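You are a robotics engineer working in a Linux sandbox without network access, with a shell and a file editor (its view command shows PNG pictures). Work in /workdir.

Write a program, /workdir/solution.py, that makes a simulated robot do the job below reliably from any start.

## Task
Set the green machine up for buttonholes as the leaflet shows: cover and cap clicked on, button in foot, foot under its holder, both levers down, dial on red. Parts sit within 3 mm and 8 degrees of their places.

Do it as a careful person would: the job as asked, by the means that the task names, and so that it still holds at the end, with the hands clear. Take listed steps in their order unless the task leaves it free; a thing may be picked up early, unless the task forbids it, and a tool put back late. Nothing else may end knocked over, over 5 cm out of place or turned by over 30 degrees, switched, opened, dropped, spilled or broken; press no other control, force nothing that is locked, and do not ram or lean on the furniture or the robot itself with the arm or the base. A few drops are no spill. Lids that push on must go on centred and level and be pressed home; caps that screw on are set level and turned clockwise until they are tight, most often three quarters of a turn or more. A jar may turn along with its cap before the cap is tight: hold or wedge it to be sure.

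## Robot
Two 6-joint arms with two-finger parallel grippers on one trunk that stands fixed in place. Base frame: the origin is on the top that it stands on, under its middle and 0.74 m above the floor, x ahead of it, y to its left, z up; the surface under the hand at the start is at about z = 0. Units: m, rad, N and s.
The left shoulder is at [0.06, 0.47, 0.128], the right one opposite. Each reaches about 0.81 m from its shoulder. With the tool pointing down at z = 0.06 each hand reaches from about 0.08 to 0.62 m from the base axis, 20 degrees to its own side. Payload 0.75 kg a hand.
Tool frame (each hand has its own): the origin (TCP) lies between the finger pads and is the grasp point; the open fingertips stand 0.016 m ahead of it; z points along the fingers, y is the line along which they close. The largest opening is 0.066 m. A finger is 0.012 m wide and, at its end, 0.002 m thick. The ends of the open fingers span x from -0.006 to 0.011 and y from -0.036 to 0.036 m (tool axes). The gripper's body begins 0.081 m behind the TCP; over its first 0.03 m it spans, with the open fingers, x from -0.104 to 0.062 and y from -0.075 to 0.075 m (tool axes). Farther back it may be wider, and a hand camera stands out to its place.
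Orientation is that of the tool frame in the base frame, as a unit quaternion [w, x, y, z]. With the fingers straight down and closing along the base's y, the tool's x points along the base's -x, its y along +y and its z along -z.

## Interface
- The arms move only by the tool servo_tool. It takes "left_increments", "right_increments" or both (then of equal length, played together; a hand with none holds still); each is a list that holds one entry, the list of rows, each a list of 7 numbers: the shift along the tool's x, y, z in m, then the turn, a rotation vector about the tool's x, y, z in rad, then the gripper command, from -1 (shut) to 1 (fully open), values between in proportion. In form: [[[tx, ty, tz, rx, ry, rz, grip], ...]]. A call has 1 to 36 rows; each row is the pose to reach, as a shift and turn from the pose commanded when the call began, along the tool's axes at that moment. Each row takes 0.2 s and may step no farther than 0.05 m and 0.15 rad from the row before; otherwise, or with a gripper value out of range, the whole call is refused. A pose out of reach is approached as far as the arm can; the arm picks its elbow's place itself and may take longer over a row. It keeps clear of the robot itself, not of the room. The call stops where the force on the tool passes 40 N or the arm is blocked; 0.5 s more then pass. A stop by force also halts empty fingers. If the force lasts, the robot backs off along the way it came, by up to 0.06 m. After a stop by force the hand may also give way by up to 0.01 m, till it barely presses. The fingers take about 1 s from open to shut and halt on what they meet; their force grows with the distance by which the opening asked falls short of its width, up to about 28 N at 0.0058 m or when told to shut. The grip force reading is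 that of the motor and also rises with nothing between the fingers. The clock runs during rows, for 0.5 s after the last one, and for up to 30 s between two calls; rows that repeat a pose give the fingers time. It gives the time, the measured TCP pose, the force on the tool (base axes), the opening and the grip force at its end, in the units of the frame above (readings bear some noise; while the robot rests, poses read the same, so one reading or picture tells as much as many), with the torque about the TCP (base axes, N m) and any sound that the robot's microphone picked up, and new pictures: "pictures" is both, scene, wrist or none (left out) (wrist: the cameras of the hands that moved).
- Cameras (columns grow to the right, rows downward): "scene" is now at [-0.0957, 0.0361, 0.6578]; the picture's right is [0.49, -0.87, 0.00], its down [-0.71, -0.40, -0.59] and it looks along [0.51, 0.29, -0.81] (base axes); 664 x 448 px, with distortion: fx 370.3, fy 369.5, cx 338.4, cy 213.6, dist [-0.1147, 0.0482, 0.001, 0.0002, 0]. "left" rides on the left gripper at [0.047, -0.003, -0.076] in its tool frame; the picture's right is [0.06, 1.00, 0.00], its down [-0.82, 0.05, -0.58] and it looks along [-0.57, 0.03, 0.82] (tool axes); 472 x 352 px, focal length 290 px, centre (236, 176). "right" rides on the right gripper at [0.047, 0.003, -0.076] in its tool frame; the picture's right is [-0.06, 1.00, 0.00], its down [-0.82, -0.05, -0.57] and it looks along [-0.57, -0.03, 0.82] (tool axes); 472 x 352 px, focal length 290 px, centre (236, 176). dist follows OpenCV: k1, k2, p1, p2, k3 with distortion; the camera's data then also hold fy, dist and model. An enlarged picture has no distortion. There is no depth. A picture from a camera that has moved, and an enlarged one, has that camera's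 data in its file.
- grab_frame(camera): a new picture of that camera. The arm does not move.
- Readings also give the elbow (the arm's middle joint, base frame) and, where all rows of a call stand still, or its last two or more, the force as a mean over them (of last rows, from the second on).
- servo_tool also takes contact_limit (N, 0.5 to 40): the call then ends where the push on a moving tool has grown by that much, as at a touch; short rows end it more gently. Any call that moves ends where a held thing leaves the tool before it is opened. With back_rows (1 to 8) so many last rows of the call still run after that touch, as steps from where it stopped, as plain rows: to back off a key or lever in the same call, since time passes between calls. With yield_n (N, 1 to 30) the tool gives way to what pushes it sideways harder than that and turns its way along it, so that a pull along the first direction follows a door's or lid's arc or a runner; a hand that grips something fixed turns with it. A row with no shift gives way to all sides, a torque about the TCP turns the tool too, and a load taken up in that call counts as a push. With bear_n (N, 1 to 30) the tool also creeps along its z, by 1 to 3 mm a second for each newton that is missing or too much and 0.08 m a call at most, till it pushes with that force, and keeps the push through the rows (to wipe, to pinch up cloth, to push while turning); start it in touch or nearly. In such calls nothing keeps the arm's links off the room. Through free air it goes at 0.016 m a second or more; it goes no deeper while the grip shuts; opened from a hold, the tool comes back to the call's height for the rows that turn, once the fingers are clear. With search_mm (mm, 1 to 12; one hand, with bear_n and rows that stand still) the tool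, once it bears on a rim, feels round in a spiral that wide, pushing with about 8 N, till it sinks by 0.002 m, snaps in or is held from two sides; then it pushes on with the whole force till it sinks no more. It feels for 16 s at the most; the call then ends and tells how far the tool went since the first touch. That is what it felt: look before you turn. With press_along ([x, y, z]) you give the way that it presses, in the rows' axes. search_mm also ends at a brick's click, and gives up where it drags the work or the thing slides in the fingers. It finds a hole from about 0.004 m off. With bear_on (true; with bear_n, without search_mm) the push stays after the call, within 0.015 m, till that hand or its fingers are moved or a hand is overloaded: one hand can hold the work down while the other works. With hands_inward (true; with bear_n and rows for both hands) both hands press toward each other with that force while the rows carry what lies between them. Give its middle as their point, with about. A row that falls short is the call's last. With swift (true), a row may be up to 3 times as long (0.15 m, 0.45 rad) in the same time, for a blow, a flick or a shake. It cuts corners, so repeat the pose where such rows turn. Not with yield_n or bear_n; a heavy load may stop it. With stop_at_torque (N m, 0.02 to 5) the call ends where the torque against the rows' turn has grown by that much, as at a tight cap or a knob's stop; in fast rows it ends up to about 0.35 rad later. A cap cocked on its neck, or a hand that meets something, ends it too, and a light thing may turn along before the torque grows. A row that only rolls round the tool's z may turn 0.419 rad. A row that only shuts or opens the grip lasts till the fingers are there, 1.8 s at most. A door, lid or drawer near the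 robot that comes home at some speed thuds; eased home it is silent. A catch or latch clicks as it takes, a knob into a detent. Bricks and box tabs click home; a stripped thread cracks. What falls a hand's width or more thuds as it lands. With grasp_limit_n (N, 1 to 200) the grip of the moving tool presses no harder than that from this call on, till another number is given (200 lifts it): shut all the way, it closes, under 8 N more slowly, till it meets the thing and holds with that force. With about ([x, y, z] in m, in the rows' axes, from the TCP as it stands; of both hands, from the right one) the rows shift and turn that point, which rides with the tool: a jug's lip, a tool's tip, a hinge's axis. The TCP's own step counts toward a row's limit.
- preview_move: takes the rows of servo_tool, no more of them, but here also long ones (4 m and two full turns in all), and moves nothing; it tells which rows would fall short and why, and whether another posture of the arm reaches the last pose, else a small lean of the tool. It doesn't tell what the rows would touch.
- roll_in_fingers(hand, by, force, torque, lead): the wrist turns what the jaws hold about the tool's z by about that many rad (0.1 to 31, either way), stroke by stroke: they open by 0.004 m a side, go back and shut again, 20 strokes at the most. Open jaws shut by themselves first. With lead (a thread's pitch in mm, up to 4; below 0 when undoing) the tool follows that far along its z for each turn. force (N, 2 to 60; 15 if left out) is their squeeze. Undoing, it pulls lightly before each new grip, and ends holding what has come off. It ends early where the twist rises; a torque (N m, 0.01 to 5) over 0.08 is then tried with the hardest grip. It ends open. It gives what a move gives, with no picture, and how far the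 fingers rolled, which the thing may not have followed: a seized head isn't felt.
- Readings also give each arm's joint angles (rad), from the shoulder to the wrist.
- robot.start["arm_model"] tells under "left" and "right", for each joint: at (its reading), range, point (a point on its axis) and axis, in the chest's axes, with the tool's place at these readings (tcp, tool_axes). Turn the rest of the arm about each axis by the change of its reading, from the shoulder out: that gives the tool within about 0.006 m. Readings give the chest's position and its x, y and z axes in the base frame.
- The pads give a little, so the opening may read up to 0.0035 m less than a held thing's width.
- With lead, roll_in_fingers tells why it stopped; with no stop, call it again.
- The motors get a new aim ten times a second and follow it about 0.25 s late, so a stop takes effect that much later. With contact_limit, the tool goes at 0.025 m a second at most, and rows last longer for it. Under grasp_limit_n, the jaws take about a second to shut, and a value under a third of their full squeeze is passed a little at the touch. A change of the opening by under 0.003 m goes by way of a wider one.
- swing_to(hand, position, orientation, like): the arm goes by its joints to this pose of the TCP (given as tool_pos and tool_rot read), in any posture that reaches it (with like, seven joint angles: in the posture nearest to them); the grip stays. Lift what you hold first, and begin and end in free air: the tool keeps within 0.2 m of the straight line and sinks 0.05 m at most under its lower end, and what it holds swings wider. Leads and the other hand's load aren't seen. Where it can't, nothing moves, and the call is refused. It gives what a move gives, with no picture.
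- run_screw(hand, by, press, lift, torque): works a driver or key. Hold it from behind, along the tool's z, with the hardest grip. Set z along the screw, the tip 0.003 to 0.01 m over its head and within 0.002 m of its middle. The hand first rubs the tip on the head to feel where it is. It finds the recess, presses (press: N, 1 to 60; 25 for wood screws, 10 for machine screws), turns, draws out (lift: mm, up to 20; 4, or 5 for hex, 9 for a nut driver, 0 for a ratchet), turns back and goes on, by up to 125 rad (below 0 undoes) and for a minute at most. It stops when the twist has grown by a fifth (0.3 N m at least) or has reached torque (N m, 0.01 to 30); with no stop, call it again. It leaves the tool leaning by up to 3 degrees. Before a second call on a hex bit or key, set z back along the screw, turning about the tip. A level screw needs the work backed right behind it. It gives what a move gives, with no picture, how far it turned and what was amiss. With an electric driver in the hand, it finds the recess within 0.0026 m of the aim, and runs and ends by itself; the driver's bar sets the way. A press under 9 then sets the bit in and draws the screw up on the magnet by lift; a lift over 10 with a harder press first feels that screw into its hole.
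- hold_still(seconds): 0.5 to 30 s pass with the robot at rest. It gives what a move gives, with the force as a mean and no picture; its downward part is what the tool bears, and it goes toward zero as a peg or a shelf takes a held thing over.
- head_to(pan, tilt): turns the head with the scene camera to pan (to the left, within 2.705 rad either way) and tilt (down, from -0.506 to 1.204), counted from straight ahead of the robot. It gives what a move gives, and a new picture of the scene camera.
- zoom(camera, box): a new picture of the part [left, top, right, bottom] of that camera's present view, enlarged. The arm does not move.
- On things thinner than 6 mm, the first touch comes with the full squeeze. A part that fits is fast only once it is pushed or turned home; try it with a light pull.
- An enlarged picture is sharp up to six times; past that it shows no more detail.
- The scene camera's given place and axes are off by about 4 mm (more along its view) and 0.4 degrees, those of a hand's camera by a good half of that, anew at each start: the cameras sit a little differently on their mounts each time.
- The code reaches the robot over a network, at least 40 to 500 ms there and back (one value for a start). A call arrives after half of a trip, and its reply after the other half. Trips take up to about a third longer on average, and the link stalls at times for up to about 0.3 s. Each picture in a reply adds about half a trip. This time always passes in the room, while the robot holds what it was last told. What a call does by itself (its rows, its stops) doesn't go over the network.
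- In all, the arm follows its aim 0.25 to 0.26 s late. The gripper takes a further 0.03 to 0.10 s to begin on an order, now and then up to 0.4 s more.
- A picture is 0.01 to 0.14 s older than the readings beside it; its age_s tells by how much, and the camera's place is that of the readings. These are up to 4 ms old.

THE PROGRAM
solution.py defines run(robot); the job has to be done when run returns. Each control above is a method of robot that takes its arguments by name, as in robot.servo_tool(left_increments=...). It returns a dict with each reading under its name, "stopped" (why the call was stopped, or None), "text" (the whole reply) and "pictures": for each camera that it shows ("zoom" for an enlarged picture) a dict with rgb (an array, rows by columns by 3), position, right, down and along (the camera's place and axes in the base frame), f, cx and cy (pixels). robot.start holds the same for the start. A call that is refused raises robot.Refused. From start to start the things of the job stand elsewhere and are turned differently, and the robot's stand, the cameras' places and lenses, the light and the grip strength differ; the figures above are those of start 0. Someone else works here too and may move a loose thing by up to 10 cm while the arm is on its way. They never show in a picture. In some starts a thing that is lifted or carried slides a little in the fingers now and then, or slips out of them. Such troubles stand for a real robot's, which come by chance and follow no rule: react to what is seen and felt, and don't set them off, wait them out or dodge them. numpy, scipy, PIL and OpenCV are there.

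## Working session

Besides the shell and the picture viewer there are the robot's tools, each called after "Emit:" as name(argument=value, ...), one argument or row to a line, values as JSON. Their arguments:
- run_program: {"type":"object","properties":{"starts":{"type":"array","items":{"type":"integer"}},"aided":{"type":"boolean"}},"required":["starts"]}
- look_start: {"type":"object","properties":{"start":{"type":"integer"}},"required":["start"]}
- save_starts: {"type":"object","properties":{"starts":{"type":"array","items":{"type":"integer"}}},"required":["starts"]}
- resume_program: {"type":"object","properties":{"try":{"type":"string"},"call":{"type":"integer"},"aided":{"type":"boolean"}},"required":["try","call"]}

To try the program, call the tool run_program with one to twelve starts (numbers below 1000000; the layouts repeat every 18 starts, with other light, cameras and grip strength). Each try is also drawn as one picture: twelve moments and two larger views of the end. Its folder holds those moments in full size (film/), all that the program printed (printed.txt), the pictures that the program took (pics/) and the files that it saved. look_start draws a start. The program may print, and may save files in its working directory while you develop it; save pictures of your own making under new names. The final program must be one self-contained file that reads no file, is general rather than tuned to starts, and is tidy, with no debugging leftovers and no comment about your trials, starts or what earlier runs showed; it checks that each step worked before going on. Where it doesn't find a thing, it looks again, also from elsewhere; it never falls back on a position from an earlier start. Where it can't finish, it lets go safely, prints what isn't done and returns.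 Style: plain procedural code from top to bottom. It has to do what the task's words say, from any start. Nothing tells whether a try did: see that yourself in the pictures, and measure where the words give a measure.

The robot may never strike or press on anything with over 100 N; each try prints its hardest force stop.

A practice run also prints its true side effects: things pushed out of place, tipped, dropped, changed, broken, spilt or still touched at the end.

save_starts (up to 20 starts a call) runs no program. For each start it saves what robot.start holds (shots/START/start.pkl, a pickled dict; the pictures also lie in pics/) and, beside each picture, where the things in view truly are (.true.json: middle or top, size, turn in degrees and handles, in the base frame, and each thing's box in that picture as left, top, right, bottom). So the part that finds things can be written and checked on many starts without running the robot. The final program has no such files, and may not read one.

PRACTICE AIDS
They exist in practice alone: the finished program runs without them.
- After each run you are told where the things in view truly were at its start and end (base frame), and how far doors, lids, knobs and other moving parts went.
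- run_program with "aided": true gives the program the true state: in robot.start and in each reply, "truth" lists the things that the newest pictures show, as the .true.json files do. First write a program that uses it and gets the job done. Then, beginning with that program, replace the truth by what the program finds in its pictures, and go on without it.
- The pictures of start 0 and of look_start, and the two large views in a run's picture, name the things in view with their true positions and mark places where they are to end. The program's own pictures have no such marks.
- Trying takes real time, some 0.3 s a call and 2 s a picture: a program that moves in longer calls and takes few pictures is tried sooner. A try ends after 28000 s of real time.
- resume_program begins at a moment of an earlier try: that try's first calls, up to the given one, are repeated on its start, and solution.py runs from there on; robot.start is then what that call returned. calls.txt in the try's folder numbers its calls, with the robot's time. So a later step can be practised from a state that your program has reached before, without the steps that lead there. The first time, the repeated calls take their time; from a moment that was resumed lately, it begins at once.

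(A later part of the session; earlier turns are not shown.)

```bash
cd /workdir; awk '/== spindle/,0' runs/028_start7/detail.txt | head -50 | cut -c1-220; cat dev/base3.py
```

```text
== spindle call 208
  #35 sight spindle 0.74 tool [ 1.3  0.2 -0.6] 0.3 at [426.5 476.9   0. ] 0 truth [425.8 478.2] z0 yaw28 tilt0
  #36 sight spindle 0.59 tool [ 0.1  0.  -0.2] 0.1 at [425.9 477.    0. ] 0 truth [425.8 478.2] z0 yaw28 tilt0
  #37 feel 0.76 gap 24.5 d [0.6 0.1 0.4] [-0.4  0.9 -0. ] at [424.5 476.   29.6] yaw-0 tilt0.7 truth [424.8 476.2] z30 yaw28 tilt1
  took spindle ('left', False) lean -12
PRINT spindle: the spindle slipped out of the fingers
  find [('spindle', None)]
  #38 sight machine 0.00 tool [0. 0. 0.] 0.0 
  find [('spindle', None)]
  #39 sight machine 0.66 tool [ 0.2 -0.   0.5] 0.2 
  find [('spindle', None)]
  #40 sight machine 0.00 tool [0. 0. 0.] 0.0 
  find [('spindle', None)]
  #41 sight machine 0.81 tool [-0.   0.4 -0.4] 0.1 
  find [('spindle', None)]
  #42 sight machine 0.00 tool [0. 0. 0.] 0.0 
  find [('spindle', None)]
  #43 sight machine 0.00 tool [0. 0. 0.] 0.0 
  find [('spindle', None)]
PRINT spindle: the spindle was not found
  #44 sight machine 0.95 tool [-0.4 -0.6 -0.5] 0.2 
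  #45 sight machine 0.72 tool [0.  0.4 0.9] 0.1 
  #46 sight machine 0.53 tool [0. 0. 0.] 0.0 
  #47 sight machine 0.64 tool [ 0.1 -0.5  1. ] 0.5 
  #48 sight machine 0.69 tool [-1.4 -0.8  0.6] 0.4 
  find [('spindle', None)]
  #49 sight machine 0.00 tool [0. 0. 0.] 0.0 
  find [('spindle', None)]
  #50 sight machine 0.66 tool [ 1.5  1.4 -1. ] 0.5 
  find [('spindle', None)]
  #51 sight machine 0.00 tool [0. 0. 0.] 0.0 
  find [('spindle', None)]
  #52 sight machine 0.69 tool [ 0.  -0.2 -0.2] 0.0 
  find [('spindle', None)]
  #53 sight machine 0.00 tool [0. 0. 0.] 0.0 
  find [('spindle', None)]
  #54 sight machine 0.00 tool [0. 0. 0.] 0.0 
  find [('spindle', None)]
PRINT spindle: the spindle was not found
  find [('spindle', None)]
  #55 sight machine 0.00 tool [0. 0. 0.] 0.0 
  find [('spindle', None)]
  #56 sight machine 0.67 tool [0.2 0.  0.1] 0.0 
  find [('spindle', None)]
  #57 sight machine 0.00 tool [0. 0. 0.] 0.0 
  find [('spindle', None)]
  #58 sight machine 0.82 tool [ 0.2  0.2 -0. ] 0.1 
  find [('spindle', None)]
  #59 sight machine 0.00 tool [0. 0. 0.] 0.0 
  find [('spindle', None)]


import pickle, time, traceback, builtins
np.set_printoptions(suppress=True, precision=1, linewidth=200)
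LOG = []
TRUTH = {}
NAMES={'basket':'black bobbin basket','bobbin':'plastic bobbin','cover':'smoked well cover','cam':'yellow buttonhole cam','spindle':'long spool spindle','felt':'red felt washer','reel':'silk reel','cap':'reel cap','foot':'grey sliding foot','button':'coat button','rest':'small parts rest'}
NPIC = [0]; SAID = set(); CALLS = [0]
DETAIL = open('detail.txt', 'w')
def dbg(*a): builtins.print(*a, file=DETAIL, flush=True)
def print(*a): builtins.print(*a); dbg('PRINT', *a)
_tr = take_readings
def take_readings(reply):
    LAST[0] = reply
    odd = [l for l in (reply.get('text') or '').split('\n') if l and not l.startswith(('t:', 'left_', 'right_', 'chest', 'head', 'left joints', 'right joints')) and 'truth' not in l and 'camera' not in l and 'picture' not in l and l.strip() != 'taken' and l not in SAID]
    SAID.update(l for l in odd if 'so far' in l)
    if odd: dbg('    !', reply.get('t'), ' | '.join(odd)[:330])
    truth = reply.get('truth') or []
    truth = truth if isinstance(truth, dict) else {t['name']: t for t in truth}
    for n, full in NAMES.items():
        if full in truth and full in TRUTH and n != CUR[0] and np.linalg.norm(np.subtract(truth[full]['centre'], TRUTH[full]['centre'])) > 0.003 and n not in done:
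            print(f"MOVED {n} during {CUR[0]} t={reply.get('t')} from {np.array(TRUTH[full]['centre'])*1000} {TRUTH[full]['yaw']} to {np.array(truth[full]['centre'])*1000} {truth[full]['yaw']} tilt {truth[full].get('tilt')}")
    TRUTH.update(truth)
    return _tr(reply)
LAST = [None]; CUR = [None]
_command = command
def command(hand, aims):
    e = dict(kind='cmd', hand=hand, q0=arms[hand]['q'], aims=np.array(aims)); LOG.append(e)
    try: return _command(hand, aims)
    finally: e.update(q=arms[hand]['q'], stopped=LAST[0].get('stopped'), gap=arms[hand]['gap'], text=LAST[0].get('text'))
_hand_view = hand_view
def hand_view(hand, picture=None):
    reply = take_readings(robot.grab_frame(camera=hand))
    picture = reply['pictures'][hand]
    ok, jpg = cv2.imencode('.png', picture['rgb'])
    LOG.append(dict(kind='pic', n=NPIC[0], hand=hand, png=jpg, pic={k: v for k, v in picture.items() if k != 'rgb'}, arm={k: v for k, v in arms[hand].items()}, things=dict(things), truth=dict(TRUTH), t=reply.get('t'), machine=SHAPES['machine']['edges'], done=list(done)))
    NPIC[0] += 1
    return _hand_view(hand, picture)
def after(hand):
    e = next(e for e in LOG[::-1] if e['kind'] == 'pic'); e['arm2'] = dict(arms[hand]); e['things2'] = dict(things)
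def tr(name):
    t = TRUTH.get(NAMES.get(name))
    if not t: return ''
    c = np.array(t['centre'][:2]) - OFFS[0]
    return f"truth {c*1000} z{t['foot_top_z'][0]*1000:.0f} yaw{(t['yaw']+270)%360-180:.0f} tilt{t['tilt']}"
OFFS = [np.zeros(2)]
_ff = find_fixtures
def find_fixtures():
    v = _ff(); m = things['machine'][:2, 3]
    OFFS[0] = np.array([0.3038, 0.0321]) + np.round((m - (0.3038, 0.0321)) / 0.05) * 0.05 - m
    dbg('machine', show(things['machine']), 'offs', OFFS[0] * 1000); return v
_fp = find_parts
def find_parts(view, names, *a):
    _fp(view, names, *a); names and dbg('  find', [(n, (things[n][:3, 3] * 1000).round().tolist() if n in things else None) for n in names])
_sight = sight
def sight(hand, view, name, *a, **k):
    T0 = tool_pose(hand); P0 = things[name]
    m = _sight(hand, view, name, *a, **k); after(hand)
    dbg(f'  #{NPIC[0]-1} sight {name} {m:.2f} tool {(apply(tool_pose(hand)-T0,TIP))*1000} {np.degrees(gap_between(T0,tool_pose(hand))[1]):.1f}', '' if name == 'machine' else f'at {things[name][:3,3]*1000} {np.degrees(yaw_of(things[name])):.0f} {tr(name)}')
    return m
_feel = feel
def feel(hand, view):
    h0 = arms[hand]['hold']; m = _feel(hand, view); after(hand); h = arms[hand]['hold']; P = part_pose(hand)
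    dbg(f"  #{NPIC[0]-1} feel {float(m):.2f} gap {arms[hand]['gap']*1000:.1f} d {(h-h0)[:3,3]*1000} {np.degrees(turn_of(h@inv(h0)))} at {P[:3,3]*1000} yaw{np.degrees(yaw_of(P)):.0f} tilt{np.degrees(np.arccos(min(1,P[2,2]))):.1f} {tr(arms[hand]['load'])}")
    return m
def report(what, hand):
    name = arms[hand]['load']
    if name:
        P = part_pose(hand); d = (P - seat_of(name))[:3, 3]
        dbg(f"  {what} {d*1000 if np.linalg.norm(d) < 0.1 else P[:3,3]*1000} tilt {np.degrees(np.arccos(min(1,P[2,2]))):.1f}")
_dip = dip
def dip(hand, depth, *a):
    if depth > 0: report('over', hand)
    r = _dip(hand, depth, *a)
    if depth > 0: report('down', hand)
    return r
_stir = stir
def stir(hand, *a): _stir(hand, *a); report('stirred', hand)
_let_go = let_go
def let_go(hand, *a): report('release', hand); _let_go(hand, *a)
_take = take
def take(name, then):
    was = CUR[0]; CUR[0] = name; r = _take(name, then); dbg('  took', name, r, f'lean {lean_of(tool_pose(r[0]))/DEG:.0f}'); return r
_fit = fit; METS = []
def fit(*a, **k):
    r = _fit(*a, **k); METS.append(round(r[1], 2)); return r
_cs = locate
def locate(hand, name):
    seat = things[name]; METS.clear(); r = _cs(hand, name)
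    dbg(f'  #{NPIC[0]-1} seat {name} mets {METS} {None if r is None else show(inv(seat) @ r)} seat {seat[:3,3]*1000} {tr(name)}')
    return r
_gone = gone
def gone(view, name):
    METS.clear(); r = _gone(view, name)
    if r: dbg('  gone', name, METS, tr(name))
    return r
_rc = read_control
def read_control(hand, name):
    r = _rc(hand, name); after(hand)
    full = {'lifter': 'cream lifter lever', 'trip': 'red trip lever', 'dial': 'green pattern dial'}[name]
    dbg(f"  #{NPIC[0]-1} control {name} {r if r is None else round(r, 3)} truth {TRUTH.get(full, {}).get('now')}"); return r
_ds = do_step
def do_step(name):
    CUR[0] = name; dbg('==', name, 'call', CALLS[0])
    LOG.append(dict(kind='step', name=name, call=CALLS[0], arms={h: dict(a) for h, a in arms.items()}, things=dict(things), done=list(done), machine=SHAPES['machine']['edges'], offs=OFFS[0]))
    _ds(name)
class Counting:
    def __init__(s, r): s.r = r
    def __getattr__(s, k):
        v = getattr(s.r, k)
        if k in ('start', 'Refused'): return v
        def call(**kw): CALLS[0] += 1; return v(**kw)
        return call
def resume(given, run_dir, step):
    global robot
    robot = Counting(given)
    e = next(e for e in pickle.load(open(f'/workdir/runs/{run_dir}/log.pkl', 'rb')) if e['kind'] == 'step' and e['name'] == step)
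    arms.update(e['arms']); things.update(e['things']); done[:] = e['done']; SHAPES['machine'] = {**SHAPES['machine'], 'edges': e['machine']}; OFFS[0] = e['offs']; CALLS[0] = e['call']
    take_readings(given.start)
def show(T): return f"{(T[:3,3]*1000).round(1)} {np.degrees(turn_of(T)).round(1)}"
_run = run
def run(given):
    try: _run(Counting(given))
    except Exception: print(traceback.format_exc())
    finally: pickle.dump(LOG, open('log.pkl', 'wb'))
```

```bash
cd /workdir; cat dev/vw.py; python3 dev/vw.py 2 2 028_start3 103 103p 102 101 2>&1 | tail -3; for d in runs/021_start* runs/028_start*; do grep -h "seat foot" $d/detail.txt | sed "s|^|$d |" | cut -c1-200; done
```

```text
# python vw.py RUN cols scale n1 n2 ... : hand pictures with the models as estimated afterwards
from dv import *
def entries(run):
    out={}
    for e in pickle.load(open(f'/workdir/runs/{run}/log.pkl','rb')):
        if e['kind']=='pic': out[e['n']]=e
    return out
def restore(e,after=True):
    h=e['hand']; arms.clear(); arms[h]=dict(e.get('arm2',e['arm']) if after else e['arm']); things.clear(); things.update(e.get('things2',e['things']) if after else e['things'])
    return h,hand_view(h,{**e['pic'],'rgb':cv2.imdecode(e['png'],1)})
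def drawn(e,k=1,plain=False):
    h,v=restore(e); a=arms[h]
    items=[(SHAPES[n],T) for n,T in things.items() if n not in ('stands','others','leaflet',a['load'])]
    if a['load']: items=[(SHAPES[a['load']],part_pose(h))]+items
    im=overlay(v,[] if plain else items,k); cv2.putText(im,f"#{e['n']}",(3,16),0,.6,(255,255,0),2); return im
if __name__=='__main__':
    cols,k=int(sys.argv[1]),float(sys.argv[2]); ims=[]
    for a in sys.argv[3:]:
        if '_' in a: E=entries(a)
        else: ims.append(drawn(E[int(a.rstrip('p'))],k,a.endswith('p')))
    sheet(ims,cols)
runs/021_start0   #84 seat foot met 0.77 [-0.8  0.1 -0.7] [ 0.  -0.   0.3] seat [369.8  37.   72.4] truth [370.   39.6] z72 yaw0 tilt0
runs/021_start14   #109 seat foot met 0.69 [-0.6  0.2 -0.7] [ 0.1 -0.1  0.9] seat [374.9  36.3  72.4] truth [375.1  37.8] z72 yaw1 tilt0
runs/021_start15   #81 seat foot met 0.73 [ 0.   0.3 -0.4] [ 0.  -0.1  0.1] seat [379.3  31.3  72.4] truth [380.5  33.4] z72 yaw0 tilt0
runs/021_start16   #87 seat foot met 0.73 [-0.7  0.5 -0.6] [ 0.  -0.   0.6] seat [434.8  32.   72.4] truth [435.   33.9] z72 yaw1 tilt0
runs/021_start5   #112 seat foot met 0.72 [-0.8  0.5 -0.7] [ 0.  -0.4 -0.1] seat [429.5  75.2  72.4] truth [428.7  76.6] z72 yaw0 tilt0
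runs/028_start1   #90 seat foot mets [0.7, 0.69] [ 0.8  0.8 -0.3] [-0.   0.1  0.8] seat [370.2  35.3  72.4] truth [372.4  38.3] z72 yaw1 tilt0
runs/028_start10   #123 seat foot mets [0.58, 0.73] [ 0.   1.4 -0.1] [ 0.   0.1 -0.1] seat [426.3  78.7  72.4] truth [427.5  81.2] z71 yaw0 tilt1
runs/028_start11   #94 seat foot mets [0.58, 0.67] [ 1.5  1.2 -0.1] [-0.1  0.4 -0.3] seat [370.4  30.6  72.4] truth [372.6  34.8] z72 yaw0 tilt0
runs/028_start12   #98 seat foot mets [0.68, 0.72] [-0.8  0.2 -0.6] [-0.  -0.4  0.2] seat [382.2  32.5  72.4] truth [381.4  34.9] z72 yaw0 tilt0
runs/028_start13   #94 seat foot mets [0.62, 0.69] [ 0.5 -0.1 -0.2] [-0.1  0.1 -0. ] seat [373.1  34.6  72.4] truth [374.3  35.7] z72 yaw0 tilt0
runs/028_start17   #93 seat foot mets [0.7, 0.72] [ 1.1 -0.2 -0.1] [ 0.   0.  -0.6] seat [380.4  33.5  72.4] truth [382.6  34.6] z72 yaw-1 tilt0
runs/028_start2   #93 seat foot mets [0.68, 0.66] [ 0.4  0.1 -0.1] [ 0.   0.3 -0.1] seat [376.9  31.9  72.4] truth [378.1  33.9] z71 yaw0 tilt1
runs/028_start3   #103 seat foot mets [0.68, 0.7] [ 1.  -0.2  0.2] [ 0.   0.  -0.8] seat [370.7  34.2  72.4] truth [374.9  35.5] z72 yaw-1 tilt0
runs/028_start4   #94 seat foot mets [0.66, 0.73] [ 0.1  0.3 -0.2] [ 0.  -0.1  0.7] seat [432.6  79.7  72.4] truth [433.8  81.7] z72 yaw1 tilt0
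runs/028_start6   #79 seat foot mets [0.67, 0.68] [ 0.2 -0.1 -0.4] [0.  0.  0.3] seat [376.3  27.5  72.4] truth [377.5  28.4] z72 yaw0 tilt0
runs/028_start8   #89 seat foot mets [0.66, 0.66] [ 0.7 -0.4 -0.3] [ 0.   0.2 -0.4] seat [372.   26.6  72.4] truth [374.2  27.8] z72 yaw-1 tilt0
```

View /workdir/pics/m.png

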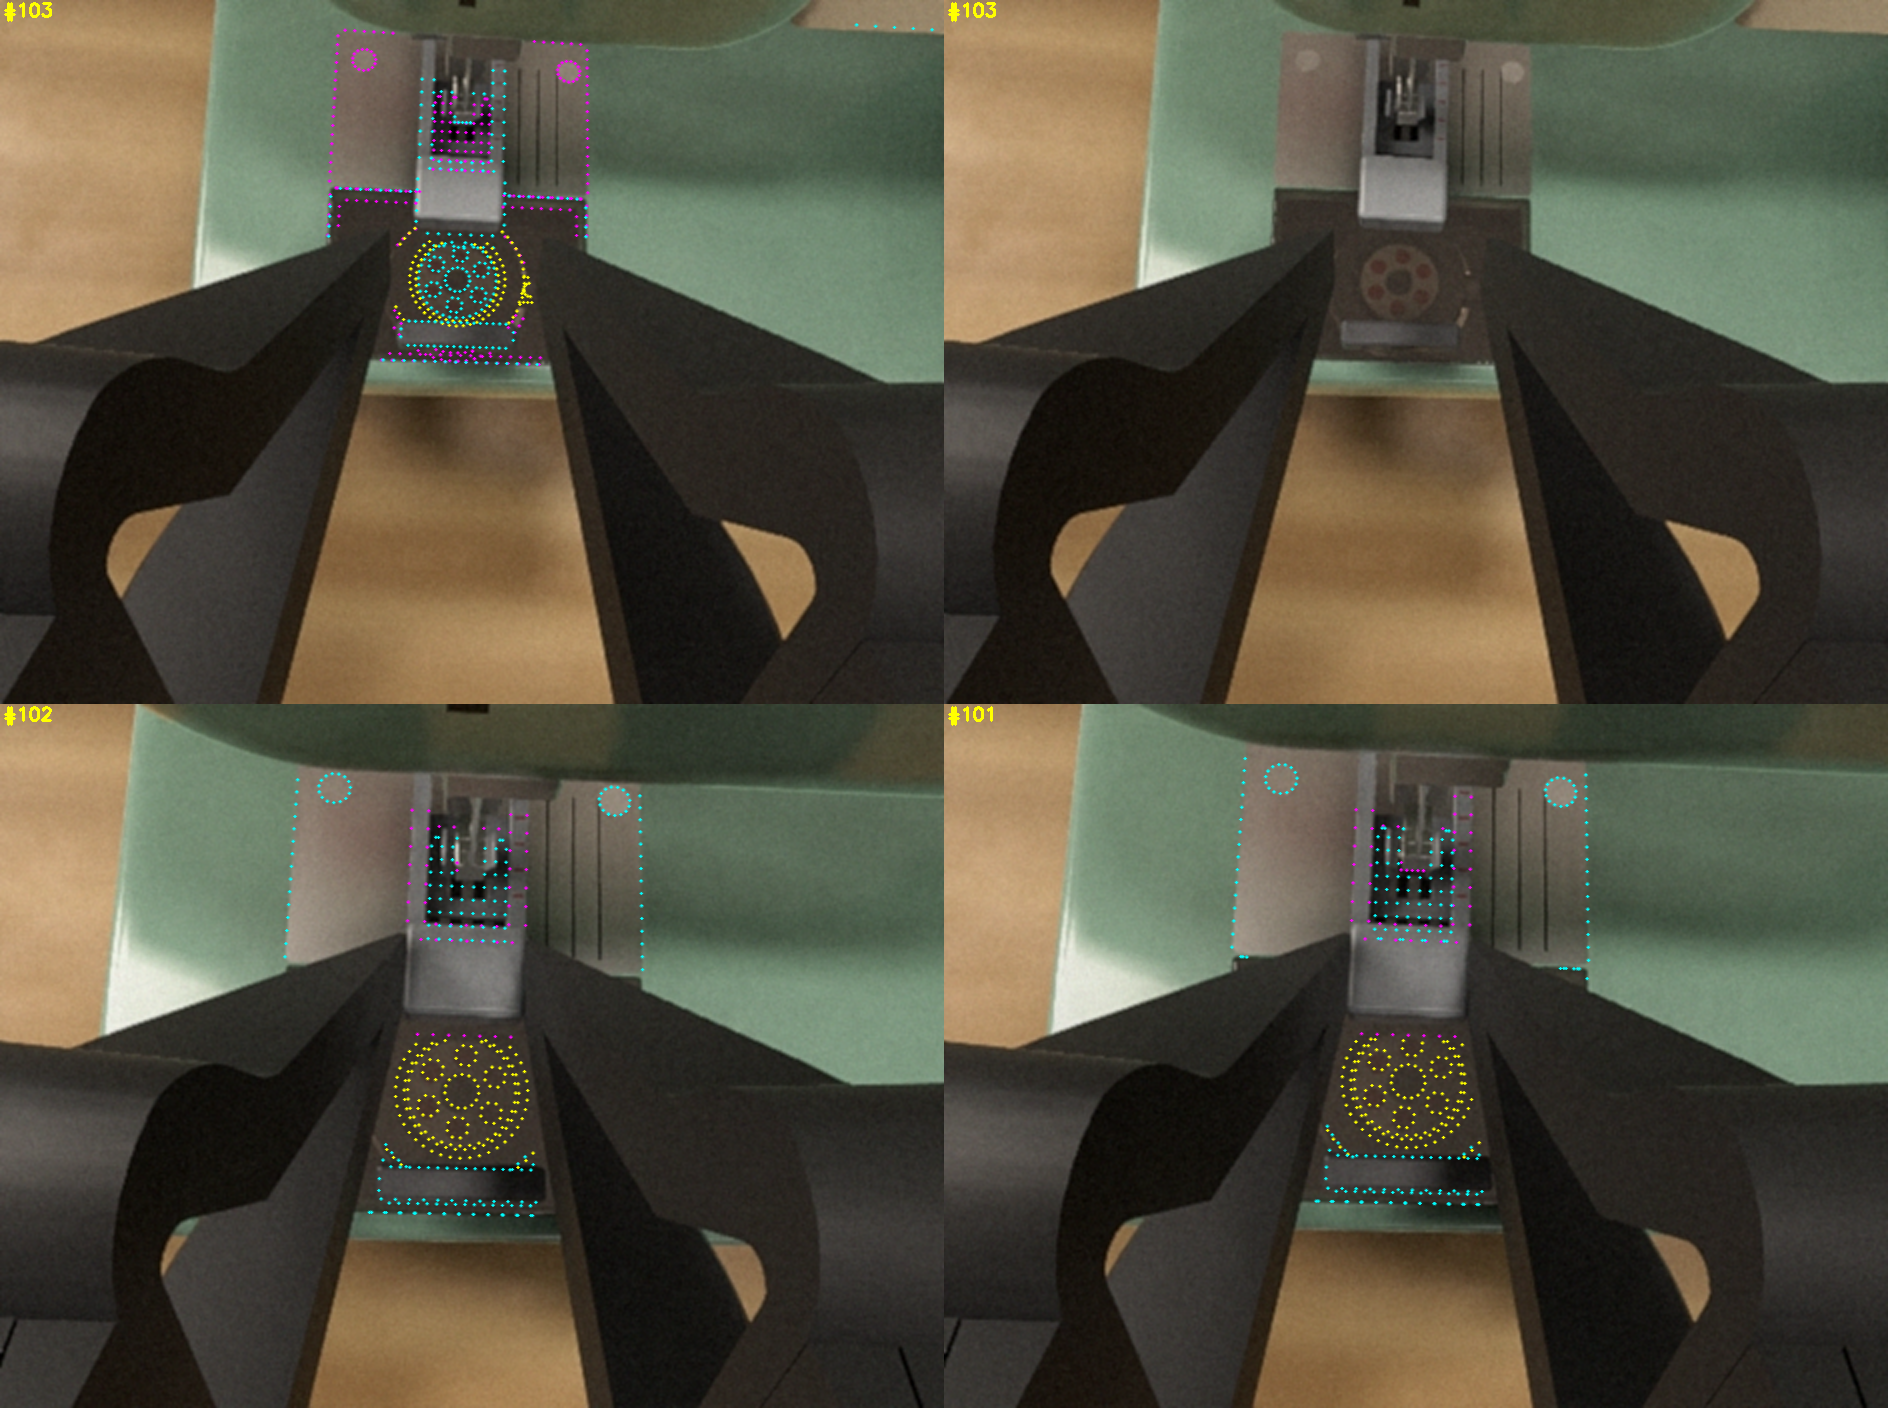

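```bash
cd /workdir; cat src/b_edges.py src/d_parts.py src/e_machine.py
```

```text
# ---------------------------------------------------------------- edge models
# A row of a model: point, tangent, direction to the inside, outward normal of the face that has
# to be seen (or 0), the change of colour from outside to inside (or 0: any), radius of a limb.

ANY = (0, 0, 0)
DARK = (-0.58, -0.58, -0.58)
LIGHT = (0.58, 0.58, 0.58)
RED = (0.75, -0.55, -0.35)
CREAM = (0.95, -0.1, 0.1)
BLUE = (-0.7, 0.0, 0.7)
YELLOW = (0.3, 0.1, -0.9)
LABEL = (-0.2, -0.8, 0.55)


def edge_rows(points, tangents, inside, face, tone, limb=0.0):
    n = len(points)
    columns = [np.asarray(points) * MM, unit(tangents), unit(inside), face, tone]
    return np.column_stack([np.broadcast_to(c, (n, 3)) for c in columns] + [np.full(n, limb * MM)])


def line(a, b, inside, face=Z, tone=ANY, step=2.5):
    a, b = np.array(a, float), np.array(b, float)
    n = max(2, int(np.linalg.norm(b - a) / step))
    return edge_rows(a + np.outer((np.arange(n) + 0.5) / n, b - a), b - a, inside, face, tone)


def circle(centre, radius, tone=ANY, face=Z, span=(0, 360), n=None):
    """A level circle; with face 'out' or 'in' it is seen only where its wall faces the camera."""
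    n = n or int(np.clip(radius * 3.5, 14, 56) * (span[1] - span[0]) / 360 + 1)
    a = (span[0] + (np.arange(n) + 0.5) / n * (span[1] - span[0])) * DEG
    out = np.column_stack([np.cos(a), np.sin(a), 0 * a])
    if isinstance(face, str):
        face = out if face == 'out' else -out
    return edge_rows(np.asarray(centre) + radius * out, np.cross(Z, out), -out, face, tone)


def rectangle(low, high, tone=ANY, corner=0.5, step=2.5, face=None):
    """The sides of a rectangle that is level or faces the robot, less its corners."""
    low, high = np.array(low, float), np.array(high, float)
    flat = int(np.argmin(high - low))
    face = (Z if flat == 2 else -X) if face is None else face
    rows = []
    for along in {0, 1, 2} - {flat}:
        across = 3 - flat - along
        for at, sign in ((low, 1), (high, -1)):
            a, b = at.copy(), at.copy()
            a[along], b[along] = low[along] + corner, high[along] - corner
            rows.append(line(a, b, sign * np.eye(3)[across], face, tone, step))
    return np.vstack(rows)


def limbs(centre, low, high, radius, tone=ANY, step=2.5):
    """The two outlines of an upright cylinder."""
    n = max(2, int((high - low) / step))
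    points = [(*centre, z) for z in low + (np.arange(n) + 0.5) / n * (high - low)]
    return np.vstack([edge_rows(points, Z, X, ANY, tone, side * radius) for side in (1, -1)])


def moved(edges, T):
    edges = edges.copy()
    edges[:, 0:3] = apply(T, edges[:, 0:3])
    for k in (3, 6, 9):
        edges[:, k:k + 3] = edges[:, k:k + 3] @ T[:3, :3].T
    return edges


def disc(centre, radius, tone=ANY, span=(0, 360)):
    """A circle that faces the robot; its angles count from the top."""
    return moved(circle((0, 0, 0), radius, tone, span=span), pose(np.array(centre) * MM, -Y * np.pi / 2))


def box(x, y, z):
    return np.array([[x[0], y[0], z[0]], [x[1], y[1], z[1]]], float) * MM


def drum(radius, low, high, centre=(0, 0)):
    return np.array([*centre, radius, low, high], float) * MM


def model(edges, boxes=(), drums=()):
    """Edges, with the boxes and upright cylinders that make up the thing's bulk."""
    return {'edges': np.vstack(edges), 'boxes': list(boxes), 'drums': list(drums)}


def hidden(shape, points, eye):
    """Which points the shape hides from the eye, all in the shape's own frame."""
    ray = eye - points
    ray[np.abs(ray) < 1e-9] = 1e-9
    skin, least = 0.6 * MM, 1.5 * MM / np.linalg.norm(ray, axis=1)
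    out = np.zeros(len(points), bool)
    for low, high in shape['boxes']:
        a, b = (low + skin - points) / ray, (high - skin - points) / ray
        out |= np.minimum(np.maximum(a, b).min(1), 1) - np.maximum(np.minimum(a, b).max(1), 0) > least
    for cx, cy, radius, low, high in shape['drums']:
        off = points[:, :2] - (cx, cy)
        square = (ray[:, :2] ** 2).sum(1)
        middle = -(off * ray[:, :2]).sum(1) / square
        half = np.sqrt(np.maximum(middle ** 2 - ((off ** 2).sum(1) - (radius - skin) ** 2) / square, 0))
        a, b = (low + skin - points[:, 2]) / ray[:, 2], (high - skin - points[:, 2]) / ray[:, 2]
        enter = np.maximum(np.maximum(middle - half, np.minimum(a, b)), 0)
        out |= np.minimum(np.minimum(middle + half, np.maximum(a, b)), 1) - enter > least
    return out


# ---------------------------------------------------------------- fitting models to pictures
# A view holds a picture, its lens, the camera's pose and the things that may stand in the way.

WAYS, RIM = 24, 64


def make_view(picture, camera):
    rgb, f, centre = picture['rgb'], picture['f'], np.array([picture['cx'], picture['cy']]) - 0.5
    if picture.get('dist') is not None:
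        lens, plain = (np.array([[f, 0, centre[0]], [0, fy, centre[1]], [0, 0, 1]]) for fy in (picture['fy'], f))
        rgb = cv2.undistort(rgb, lens, np.array(picture['dist'], float), None, plain)
    return {'rgb': rgb, 'log': np.log(rgb.astype(np.float32) + 24), 'camera': camera, 'f': f, 'centre': centre,
            'screens': [], 'mask': None, 'cache': {}}


def camera_of(picture):
    axes = np.column_stack([picture['right'], picture['down'], picture['along']])
    return pose(picture['position'], Rotation.from_matrix(axes).as_matrix())


def project(view, points):
    d = apply(inv(view['camera']), points)
    return view['centre'] + view['f'] * d[..., :2] / np.maximum(d[..., 2:], 1e-3)


def on_level(view, pixels, height):
    """The points at this height that the pixels show."""
    flat = (np.asarray(pixels, float) - view['centre']) / view['f']
    ray = np.concatenate([flat, np.ones_like(flat[..., :1])], -1) @ view['camera'][:3, :3].T
    eye = view['camera'][:3, 3]
    return eye + ray * ((height - eye[2]) / np.minimum(ray[..., 2:], -1e-6))


def in_sight(view, pixels, margin=3):
    h, w = view['rgb'].shape[:2]
    ok = ((pixels > margin) & (pixels < (w - 1 - margin, h - 1 - margin))).all(1)
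    if view['mask'] is not None:
        ok[ok] = view['mask'][pixels[ok, 1].astype(int), pixels[ok, 0].astype(int)] == 0
    return ok


def outline(view, shape, T, margin=3):
    """The edge points that the view should show: in space, in the picture, their normals, their tones."""
    e = shape['edges']
    eye = apply(inv(T), view['camera'][:3, 3])
    points, inside = e[:, 0:3].copy(), e[:, 6:9].copy()
    limb = e[:, 15] != 0
    side = unit(np.cross(e[limb, 3:6], eye - points[limb])) * e[limb, 15:]
    points[limb] += side
    inside[limb] = -unit(side)
    facing = (e[:, 9:12] * unit(eye - points)).sum(1)
    ok = ((facing > 0.22) | ~e[:, 9:12].any(1)) & ~hidden(shape, points, eye)
    world = apply(T, points)
    for other, place in view['screens']:
        if other is not shape:
            ok &= ~hidden(other, apply(inv(place), world), apply(inv(place), view['camera'][:3, 3]))
    pixels = project(view, world)
    along = unit(project(view, apply(T, points + 1e-4 * e[:, 3:6])) - pixels)
    normals = along[:, ::-1] * (1, -1)
    normals *= np.where(((project(view, apply(T, points + 1e-4 * inside)) - pixels) * normals).sum(1) < 0, -1, 1)[:, None]
    ok &= in_sight(view, pixels, margin) & (apply(inv(view['camera']), world)[:, 2] > 0.02)
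    return world[ok], pixels[ok], normals[ok], e[ok, 12:15]


def slopes(view, shrink):
    """The picture's colour gradients, at a fraction of its size."""
    if shrink not in view['cache']:
        image = cv2.GaussianBlur(view['log'], (0, 0), 0.9 * shrink)[::shrink, ::shrink]
        view['cache'][shrink] = [cv2.Sobel(image, cv2.CV_32F, *d, scale=0.125) for d in ((1, 0), (0, 1))]
    return view['cache'][shrink]


def strength(across, along, tone):
    """How much of an edge of that tone the gradients across and along it show."""
    any_tone = ~tone.any(-1)
    plain = np.sqrt((across ** 2).sum(-1))
    return (np.where(any_tone, 0.8 * plain, (across * tone).sum(-1))
            - 0.7 * np.sqrt((along ** 2).sum(-1)) * np.where(any_tone, 1.0, 0.6))


def response(view, shrink, way, tone):
    """Where the picture has an edge of that tone whose normal points that many steps round; with a blank rim."""
    key = (shrink, way if any(tone) else way % (WAYS // 2), tone)
    if key not in view['cache']:
        gx, gy = slopes(view, shrink)
        a, b = np.float32([np.cos(way * 2 * np.pi / WAYS), np.sin(way * 2 * np.pi / WAYS)])
        s = np.maximum(strength(gx * a + gy * b, gy * a - gx * b, np.float32(tone)), 0).astype(np.float32)
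        if view['mask'] is not None:
            s[view['mask'][::shrink, ::shrink] > 0] = 0
        view['cache'][key] = np.pad((255 * s / (s + 0.035)).astype(np.uint8), RIM + 1)
    return view['cache'][key]


def shift_scores(view, shape, T, reach, shrink):
    """How well the outline matches when it is shifted by up to reach pixels."""
    _, pixels, normals, tones = outline(view, shape, T)
    n = min(int(np.ceil(reach / shrink)), RIM)
    total = np.zeros((2 * n + 1, 2 * n + 1), np.uint16)
    if len(pixels) < 8:
        return total.astype(np.float32)
    chosen = np.linspace(0, len(pixels) - 1, min(len(pixels), 160)).astype(int)
    corners = np.round(pixels[chosen] / shrink).astype(int) + RIM + 1 - n
    ways = np.round(np.arctan2(normals[chosen, 1], normals[chosen, 0]) / (2 * np.pi) * WAYS).astype(int) % WAYS
    for (u, v), way, tone in zip(corners.tolist(), ways.tolist(), tones[chosen].tolist()):
        total += response(view, shrink, way, tuple(tone))[v:v + 2 * n + 1, u:u + 2 * n + 1]
    return total / np.float32(255 * len(chosen))


def nearest_edges(view, pixels, normals, tones, reach):
    """The way from each point along its normal to the best edge, and how clear that edge is."""
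    steps = np.arange(-reach - 1, reach + 1.01, 0.5, dtype=np.float32)
    grid = (pixels[:, None] + steps[None, :, None] * normals[:, None]).astype(np.float32)
    gx, gy = (cv2.remap(g, grid[..., 0], grid[..., 1], cv2.INTER_CUBIC) for g in slopes(view, 1))
    a, b = normals[:, 0, None, None], normals[:, 1, None, None]
    s = strength(gx * a + gy * b, gy * a - gx * b, tones[:, None])
    peak = (s[:, 1:-1] >= s[:, :-2]) & (s[:, 1:-1] >= s[:, 2:]) & (s[:, 1:-1] > 0)
    clear = np.where(peak, s[:, 1:-1] / (np.abs(s[:, 1:-1]) + 0.025), 0)
    best = np.argmax(clear * np.exp(-0.5 * (steps[1:-1] / reach) ** 2), 1)
    i = np.arange(len(best))
    before, at, after = s[i, best], s[i, best + 1], s[i, best + 2]
    way = steps[best + 1] + 0.25 * np.clip((after - before) / np.maximum(2 * at - before - after, 1e-6), -1, 1)
    return way, clear[i, best]


def freedoms(about, shift, turn, axes=np.eye(3)):
    """Ways in which a pose may be off: columns of shift and turn, one standard deviation each."""
    shift, turn = np.broadcast_to(shift, 3), np.broadcast_to(turn, 3)
    columns = [np.r_[a * s, 0, 0, 0] for a, s in zip(axes.T, shift) if s]
    columns += [np.r_[np.cross(about, a), a] * t for a, t in zip(axes.T, turn) if t]
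    return np.array(columns).reshape(-1, 6).T


def pixel_motion(view, world, free):
    """How the pixels of these points move with each freedom."""
    moves = free[:3].T[None] + np.cross(free[3:].T[None], world[:, None])
    moves = moves @ view['camera'][:3, :3]
    d = apply(inv(view['camera']), world)[:, None]
    return view['f'] * (moves[..., :2] - moves[..., 2:] * d[..., :2] / d[..., 2:]) / d[..., 2:]


def displaced(T, twist):
    """The pose after a small motion, which is carried out about the pose's own origin."""
    place = T[:3, 3]
    return shifted(turned(T, twist[3:], place), twist[:3] + np.cross(twist[3:], place))


def refine(views, shape, T, free, start=None, reaches=(6, 4, 3, 2, 2)):
    """Draws the model onto the edges near it. Gives its pose, the share of its edges that were met, how far
    it went along each freedom, and the covariance of that."""
    x = np.zeros(free.shape[1]) if start is None else start.copy()
    met, normal_matrix = 0.0, np.eye(len(x))
    for reach in reaches:
        rows, ways, clears = [], [], []
        for view in views:
            world, pixels, normals, tones = outline(view, shape, displaced(T, free @ x))
            if len(world):
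                way, clear = nearest_edges(view, pixels, normals, tones, reach)
                rows.append((pixel_motion(view, world, free) * normals[:, None]).sum(-1))
                ways.append(way)
                clears.append(clear)
        if sum(map(len, ways)) < 10:
            return T, 0.0, 0 * x, np.eye(len(x))
        J, way, clear = np.vstack(rows), np.concatenate(ways), np.concatenate(clears)
        step = np.zeros(len(x))
        for scale in (reach / 2, reach / 3, reach / 4, reach / 4):
            weight = clear ** 2 / (1 + ((way - J @ step) / scale) ** 2) ** 2 / max(1.0, reach / 2) ** 2
            normal_matrix = (J.T * weight) @ J + np.eye(len(x))
            step = np.linalg.solve(normal_matrix, (J.T * weight) @ way - x)
        x += step
        met = float(np.mean(np.minimum(clear / 0.45, 1) * np.exp(-0.5 * ((way - J @ step) / 0.9) ** 2)))
    return displaced(T, free @ x), met, x, np.linalg.inv(normal_matrix)


def fit(view, shape, T, free, reach, guesses=None, tries=3):
    """Seeks the model within reach pixels of its pose, or of several guesses at it, and refines the best finds.
    A guess is a pose and a start among the freedoms."""
    shrink = int(np.clip(round(reach / 14), 1, 4))
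    finds = []
    for guess, start in guesses or [(T, np.zeros(free.shape[1]))]:
        scores = shift_scores(view, shape, displaced(guess, free @ start), reach, shrink)
        tops = (scores == cv2.dilate(scores, np.ones((5, 5)))) & (scores > 0.85 * scores.max())
        for v, u in np.argwhere(tops):
            finds.append((-scores[v, u], len(finds), guess, start, (np.array([u, v]) - len(scores) // 2) * shrink))
    best = (T, 0.0, np.zeros(free.shape[1]), np.eye(free.shape[1]))
    for _, _, guess, start, shift in sorted(finds)[:tries]:
        middle = outline(view, shape, displaced(guess, free @ start))[0].mean(0, keepdims=True)
        motion = pixel_motion(view, middle, free)[0]
        start = start + motion @ np.linalg.solve(motion.T @ motion + 0.01 * np.eye(2), shift)
        found = refine([view], shape, guess, free, start, (3 + 2 * shrink, 3 + shrink, 4, 3, 3, 2, 2))
        best = max(best, found, key=lambda f: f[1])
    return best


def spread(view, shape, T, free, most):
    """Starts among the freedoms that cover the changes of the outline's form, which no shift makes up for."""
    world = outline(view, shape, T)[0]
    starts = [np.zeros(free.shape[1])]
    if len(world) >= 8:
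        motion = pixel_motion(view, world, free)
        form = (motion - motion.mean(0)).transpose(0, 2, 1).reshape(-1, free.shape[1]) / np.sqrt(len(world))
        _, sizes, ways = np.linalg.svd(form, full_matrices=False)
        for size, way in zip(sizes[:4], ways):
            n = min(int(size * 0.8), 4)
            starts = [s + way * k * 5.6 / (2 * n + 1) for s in starts for k in range(-n, n + 1)]
    return [(T, s) for s in sorted(starts, key=np.linalg.norm)[:most]]


# ---------------------------------------------------------------- the loose things
# Each has its origin under its middle and is turned as it sits on the machine, whose front faces -x.

def opposite(tone):
    return tuple(-c for c in tone)


def around(count, distance, height, first=0):
    return [(distance * np.cos(a), distance * np.sin(a), height) for a in first * DEG + np.arange(count) * 2 * np.pi / count]


def foot_edges():
    edges = [rectangle((-65.3, -10.5, 9), (-49.1, 10.5, 9), ANY, 1.5),
             circle((49.5, 0, 6.8), 10.4, span=(-48, 48)), circle((49.5, 0, 6.8), 10.4, span=(132, 228)),
             rectangle((-4, 10.5, 9), (0, 15, 9), step=1.5), rectangle((14, 10.5, 9), (18, 15, 9), step=1.5),
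             line((-34.7, -2.5, 5), (-34.7, 2.5, 5), X, Z, LIGHT, 1), line((-33.3, -2.5, 5), (-33.3, 2.5, 5), -X, Z, LIGHT, 1)]
    for x, half, z, inside, face in ((65.5, 10, 6.8, -X, Z), (33.6, 10, 6.8, X, Z), (65.5, 10, 0, -X, X), (-65.3, 10, 0, X, -X),
                                     (13.7, 7, 2.9, X, Z), (-24.3, 7, 1.1, -X, Z), (-43.4, 7, 1.1, X, Z)):
        edges.append(line((x, -half, z), (x, half, z), inside, face))
    for side in (Y, -Y):
        for x0, x1, y, z, inside, face in ((-63, 64, 10.5, 0, -side, side), (-46, 31, 10.5, 4.45, -side, Z),
                                           (-46, 31, 7.5, 4.45, side, Z), (-22, 13, 7.5, 0, side, -side),
                                           (34, 42, 10.5, 6.8, -side, Z), (57, 65, 10.5, 6.8, -side, Z)):
            edges.append(line((x0, y * side[1], z), (x1, y * side[1], z), inside, face, step=3.5))
    return edges


SHAPES = {
    'basket': model([circle((0, 0, 14), 17.25), circle((0, 0, 14), 12.2), circle((0, 0, 12.6), 10.7),
                     circle((0, 0, 0.5), 17.5, DARK, 'out'), limbs((0, 0), 1, 13, 17.5, DARK),
                     circle((0, -20.2, 5.3), 1.9, LIGHT), rectangle((-3.5, -22.8, 5.3), (3.5, -15, 5.3), step=1)],
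                    [box((-3.5, 3.5), (-22.8, -17), (0, 5.3))], [drum(17.5, 0, 14)]),
    'bobbin': model([circle((0, 0, 12), 10), circle((0, 0, 12), 3.15, DARK), circle((0, 0, 0), 10, ANY, 'out'),
                     limbs((0, 0), 1.5, 10.5, 9.4, RED, 1.5)] + [circle(c, 1.95, RED, n=8) for c in around(6, 6.73, 12, 30)],
                    drums=[drum(10, 0, 12)]),
    'cover': model([rectangle((-21.7, -32.6, 2.5), (21.7, 32.6, 2.5), ANY, 1),
                    rectangle((-19.1, -13.1, 11), (-13.4, 13.1, 11), ANY, 1, 1.5),
                    line((-19.1, -13, 2.5), (-19.1, 13, 2.5), X, -X), line((-13.4, -13, 2.5), (-13.4, 13, 2.5), -X, X)],
                   [box((-19.1, -13.4), (-13.1, 13.1), (0, 11)), box((-21.7, 21.7), (-32.6, 32.6), (1.3, 2.5))]),
    'cam': model([circle((0, 0, 15), 17.7), circle((0, 0, 15), 5.4, DARK, span=(-125, 125)), circle((0, 0, 5), 17.7, ANY, 'out'),
                  line((-3.3, -3.5, 15), (-3.3, 3.5, 15), X, Z, DARK, 1),
                  rectangle((-13.55, -7.95, 15), (-7.6, 7.95, 15), LABEL, 0.3, 1.5),
                  rectangle((-11.3, -5.65, 15), (-9.9, 5.65, 15), opposite(LABEL), 0.1, 2)]
                 + [circle((0, 0, 5), radius, YELLOW, span=(a + middle - 7, a + middle + 7), n=3)
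                    for a in range(0, 360, 40) for radius, middle in ((24, 0), (21.6, 20))],
                 drums=[drum(17.7, 0, 15), drum(24, 0, 5)]),
    'spindle': model([circle((0, 0, 20.6), 13), circle((0, 0, 12.5), 13, ANY, 'out'), limbs((0, 0), 13, 20, 13, ANY, 1.5),
                      limbs((0, 0), 24, 88, 2.7), circle((0, 0, 90), 1.8), limbs((0, 0), 1, 11, 3.8, ANY, 1.5)],
                     drums=[drum(13, 12.5, 20.6), drum(2.7, 20, 90), drum(3.8, 0, 13)]),
    'felt': model([circle((0, 0, 4), 14), circle((0, 0, 4), 3.5, DARK), circle((0, 0, 0), 14, ANY, 'out')],
                  drums=[drum(14, 0, 4)]),
    'reel': model([circle((0, 0, 54), 14.95), circle((0, 0, 54), 12.8, RED), circle((0, 0, 54), 5.4, opposite(RED)),
                   circle((0, 0, 52.9), 3.45, DARK), limbs((0, 0), 4, 50, 14.6, RED), circle((0, 0, 0), 15, ANY, 'out'),
                   circle((0, 0, 2.2), 14.6, ANY, 'out')], drums=[drum(15, 0, 54)]),
    'cap': model([circle((0, 0, 2.8), 14.1), circle((0, 0, 0), 14.1, ANY, 'out'), circle((0, 0, 15), 7.5),
                  circle((0, 0, 15), 3, DARK), limbs((0, 0), 4, 14, 8.1, ANY, 1.5)],
                 drums=[drum(8.1, 0, 15), drum(14.1, 0, 2.8)]),
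    'foot': model(foot_edges(), [box((-65.5, -49), (-10.5, 10.5), (0, 9)), box((-49, 34), (7.5, 10.5), (0, 4.5)),
                                 box((-49, 34), (-10.5, -7.5), (0, 4.5)), box((33.6, 39), (-10.5, 10.5), (0, 6.8)),
                                 box((60, 65.5), (-10.5, 10.5), (0, 6.8)), box((13.7, 65.5), (-10.5, 10.5), (0, 2.9)),
                                 box((-4, 0), (10.5, 15), (0, 9)), box((14, 18), (10.5, 15), (0, 9))]),
    'button': model([circle((0, 0, 3), 9.95, BLUE), circle((0, 0, 5), 8)]
                    + [circle(c, 0.9, DARK, n=6) for c in around(4, 3.1, 4, 45)], drums=[drum(10, 0, 4.5)]),
    'rest': model([rectangle((-22, -90, 5.6), (22, 90, 5.6), DARK, 2, 5), rectangle((-14.5, 47.5, 20), (14.5, 76, 20), ANY, 1),
                   circle((0, 62, 20), 4.3, DARK)],
                  [box((-22, 22), (-90, 90), (0, 5.6)), box((-14.5, 14.5), (47.5, 76), (0, 20)),
                   box((-16.2, 16.2), (-4.5, 4.5), (0, 14)), box((-16.2, 16.2), (-66.8, -57.8), (0, 14))]),
}


# ---------------------------------------------------------------- the machine
# Its origin is on the table under the middle of the well.

BED, FLOOR, TOP = 72.4, 55.5, 236.5
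DIAL_AXIS, LIFTER_AXIS = np.array([-30.7, -194.1, 156]) * MM, np.array([22, -45, 151]) * MM
DIAL_TURN, LIFTER_TURN, TRIP_TRAVEL = 120 * DEG, 55 * DEG, 36 * MM

SHAPES['machine'] = model(
    [rectangle((-21.7, -32.8, BED), (21.7, 32.8, BED)), rectangle((-19.7, -30.8, BED - 2.7), (19.7, 30.8, BED - 2.7), DARK),
     circle((0, 0, 59.85), 20, LIGHT, span=(-70, 250)), circle((0, 0, 59.85), 17.8, DARK, span=(-70, 250)),
     circle((0, -27, 55.7), 1.9, LIGHT), rectangle((21.7, -33.1, BED), (65.2, 33.1, BED)),
     circle((57.1, -28.1, BED), 3), circle((57.1, 26, BED), 3),
     rectangle((12.7, -146.1, 182.2), (12.7, -46.1, 222.7), CREAM, 5, 4), rectangle((12.7, 1, 150.3), (12.7, 2.9, 226.7), DARK, 0.2, 4),
     rectangle((-11.3, -230.1, 104.1), (-11.3, -158.2, 204.7), CREAM, 6, 4), disc((7.2, -12.1, 196.4), 10),
     rectangle((-11.3, -224.2, 165.1), (-11.3, -218, 177.4), RED),
     circle((45.2, -96.1, TOP + 0.3), 24.86, CREAM), circle((45.2, -96.1, TOP + 10.2), 5, span=(-120, 120)),
     circle((47, -190, TOP), 7.8), circle((47, -190, TOP), 4, DARK)]
    + [rectangle((26.1, y - 1, BED), (48, y + 1, BED), DARK) for y in (6.1, 2.05, -2.1, -6.15)],
    [box((-29, -21.7), (-243, 62), (0, BED)), box((21.7, 98), (-243, 62), (0, BED)),
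     box((-29, 98), (32.8, 62), (0, BED)), box((-29, 98), (-243, -32.8), (0, BED)), box((-29, 98), (-40, 40), (0, FLOOR)),
     box((12.7, 82), (-236, 21), (172, TOP)), box((12.7, 82), (-45, 21), (142, TOP)), box((7.2, 13), (-21, -3), (187, 206)),
     box((-11.3, 82), (-236, -152), (BED, 220)), box((12, 82), (-262, -236), (150, 226)),
     box((29, 37), (-11, 4), (114, 142)), box((34, 45), (-2.5, 2.5), (83.5, 90)), box((43, 58), (-4, 15), (88, 108)),
     box((24, 46), (62, 80), (0, 6))],
    [drum(5, TOP, TOP + 10.2, (45.2, -96.1)), drum(0.8, 92, 114, (32.5, 0)), drum(3.5, 108, 142, (48.5, 2))])

SHAPES['dial'] = model([rectangle((0, -1.25, 6), (0, 1.25, 18.2), RED, 0.2, 1), rectangle((0, -3.7, -18.2), (0, 3.7, 18.2), ANY, 1, 3)],
                       [box((0, 14), (-5, 5), (-20, 20)), box((14, 19), (-19, 19), (-19, 19))])
SHAPES['lifter'] = model([line((-6.35, a, za), (-6.35, b, zb), inside, -X) for a, za, b, zb, inside in (
    (-3, 5.7, -29, 5.7, -Z), (-3, -3.6, -29, -3.6, Z), (-29, 5.7, -52.5, 9.8, -Z), (-29, -3.6, -54.5, 0.5, Z), (-54.5, 1.5, -53.5, 9, Y))],
    [box((-6.5, 7), (-30, 0), (-3.6, 5.7)), box((-6.5, 7), (-54.5, -30), (-2, 8.5))])
SHAPES['trip'] = model([rectangle((71.1, 14, 134.5), (85.3, 45.2, 134.5), ANY, 1.5), line((71.1, 16, 126.5), (71.1, 43, 126.5), Z, -X, RED),
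                        line((73, 45.2, 126.5), (83, 45.2, 126.5), Z, Y, RED)],
                       [box((71, 85.3), (14, 45.2), (126.5, 134.5)), box((78, 83), (11, 16), (114, 127))])
SHAPES['leaflet'] = model([rectangle((0, -210, 2), (0, 210, 306), ANY, 3, 8, ANY)], [box((0, 20), (-210, 210), (0, 306))])
LEAFLET_SLANT = pose((-0.097, 0, 0), Y * 30 * DEG)


def control_pose(name, share):
    """A control's pose on the machine, that share of the way from its start to its end."""
    return {'dial': pose(DIAL_AXIS, X * DIAL_TURN * (share - 0.5)), 'lifter': pose(LIFTER_AXIS, X * LIFTER_TURN * share),
            'trip': pose(-Z * TRIP_TRAVEL * share)}[name]
```

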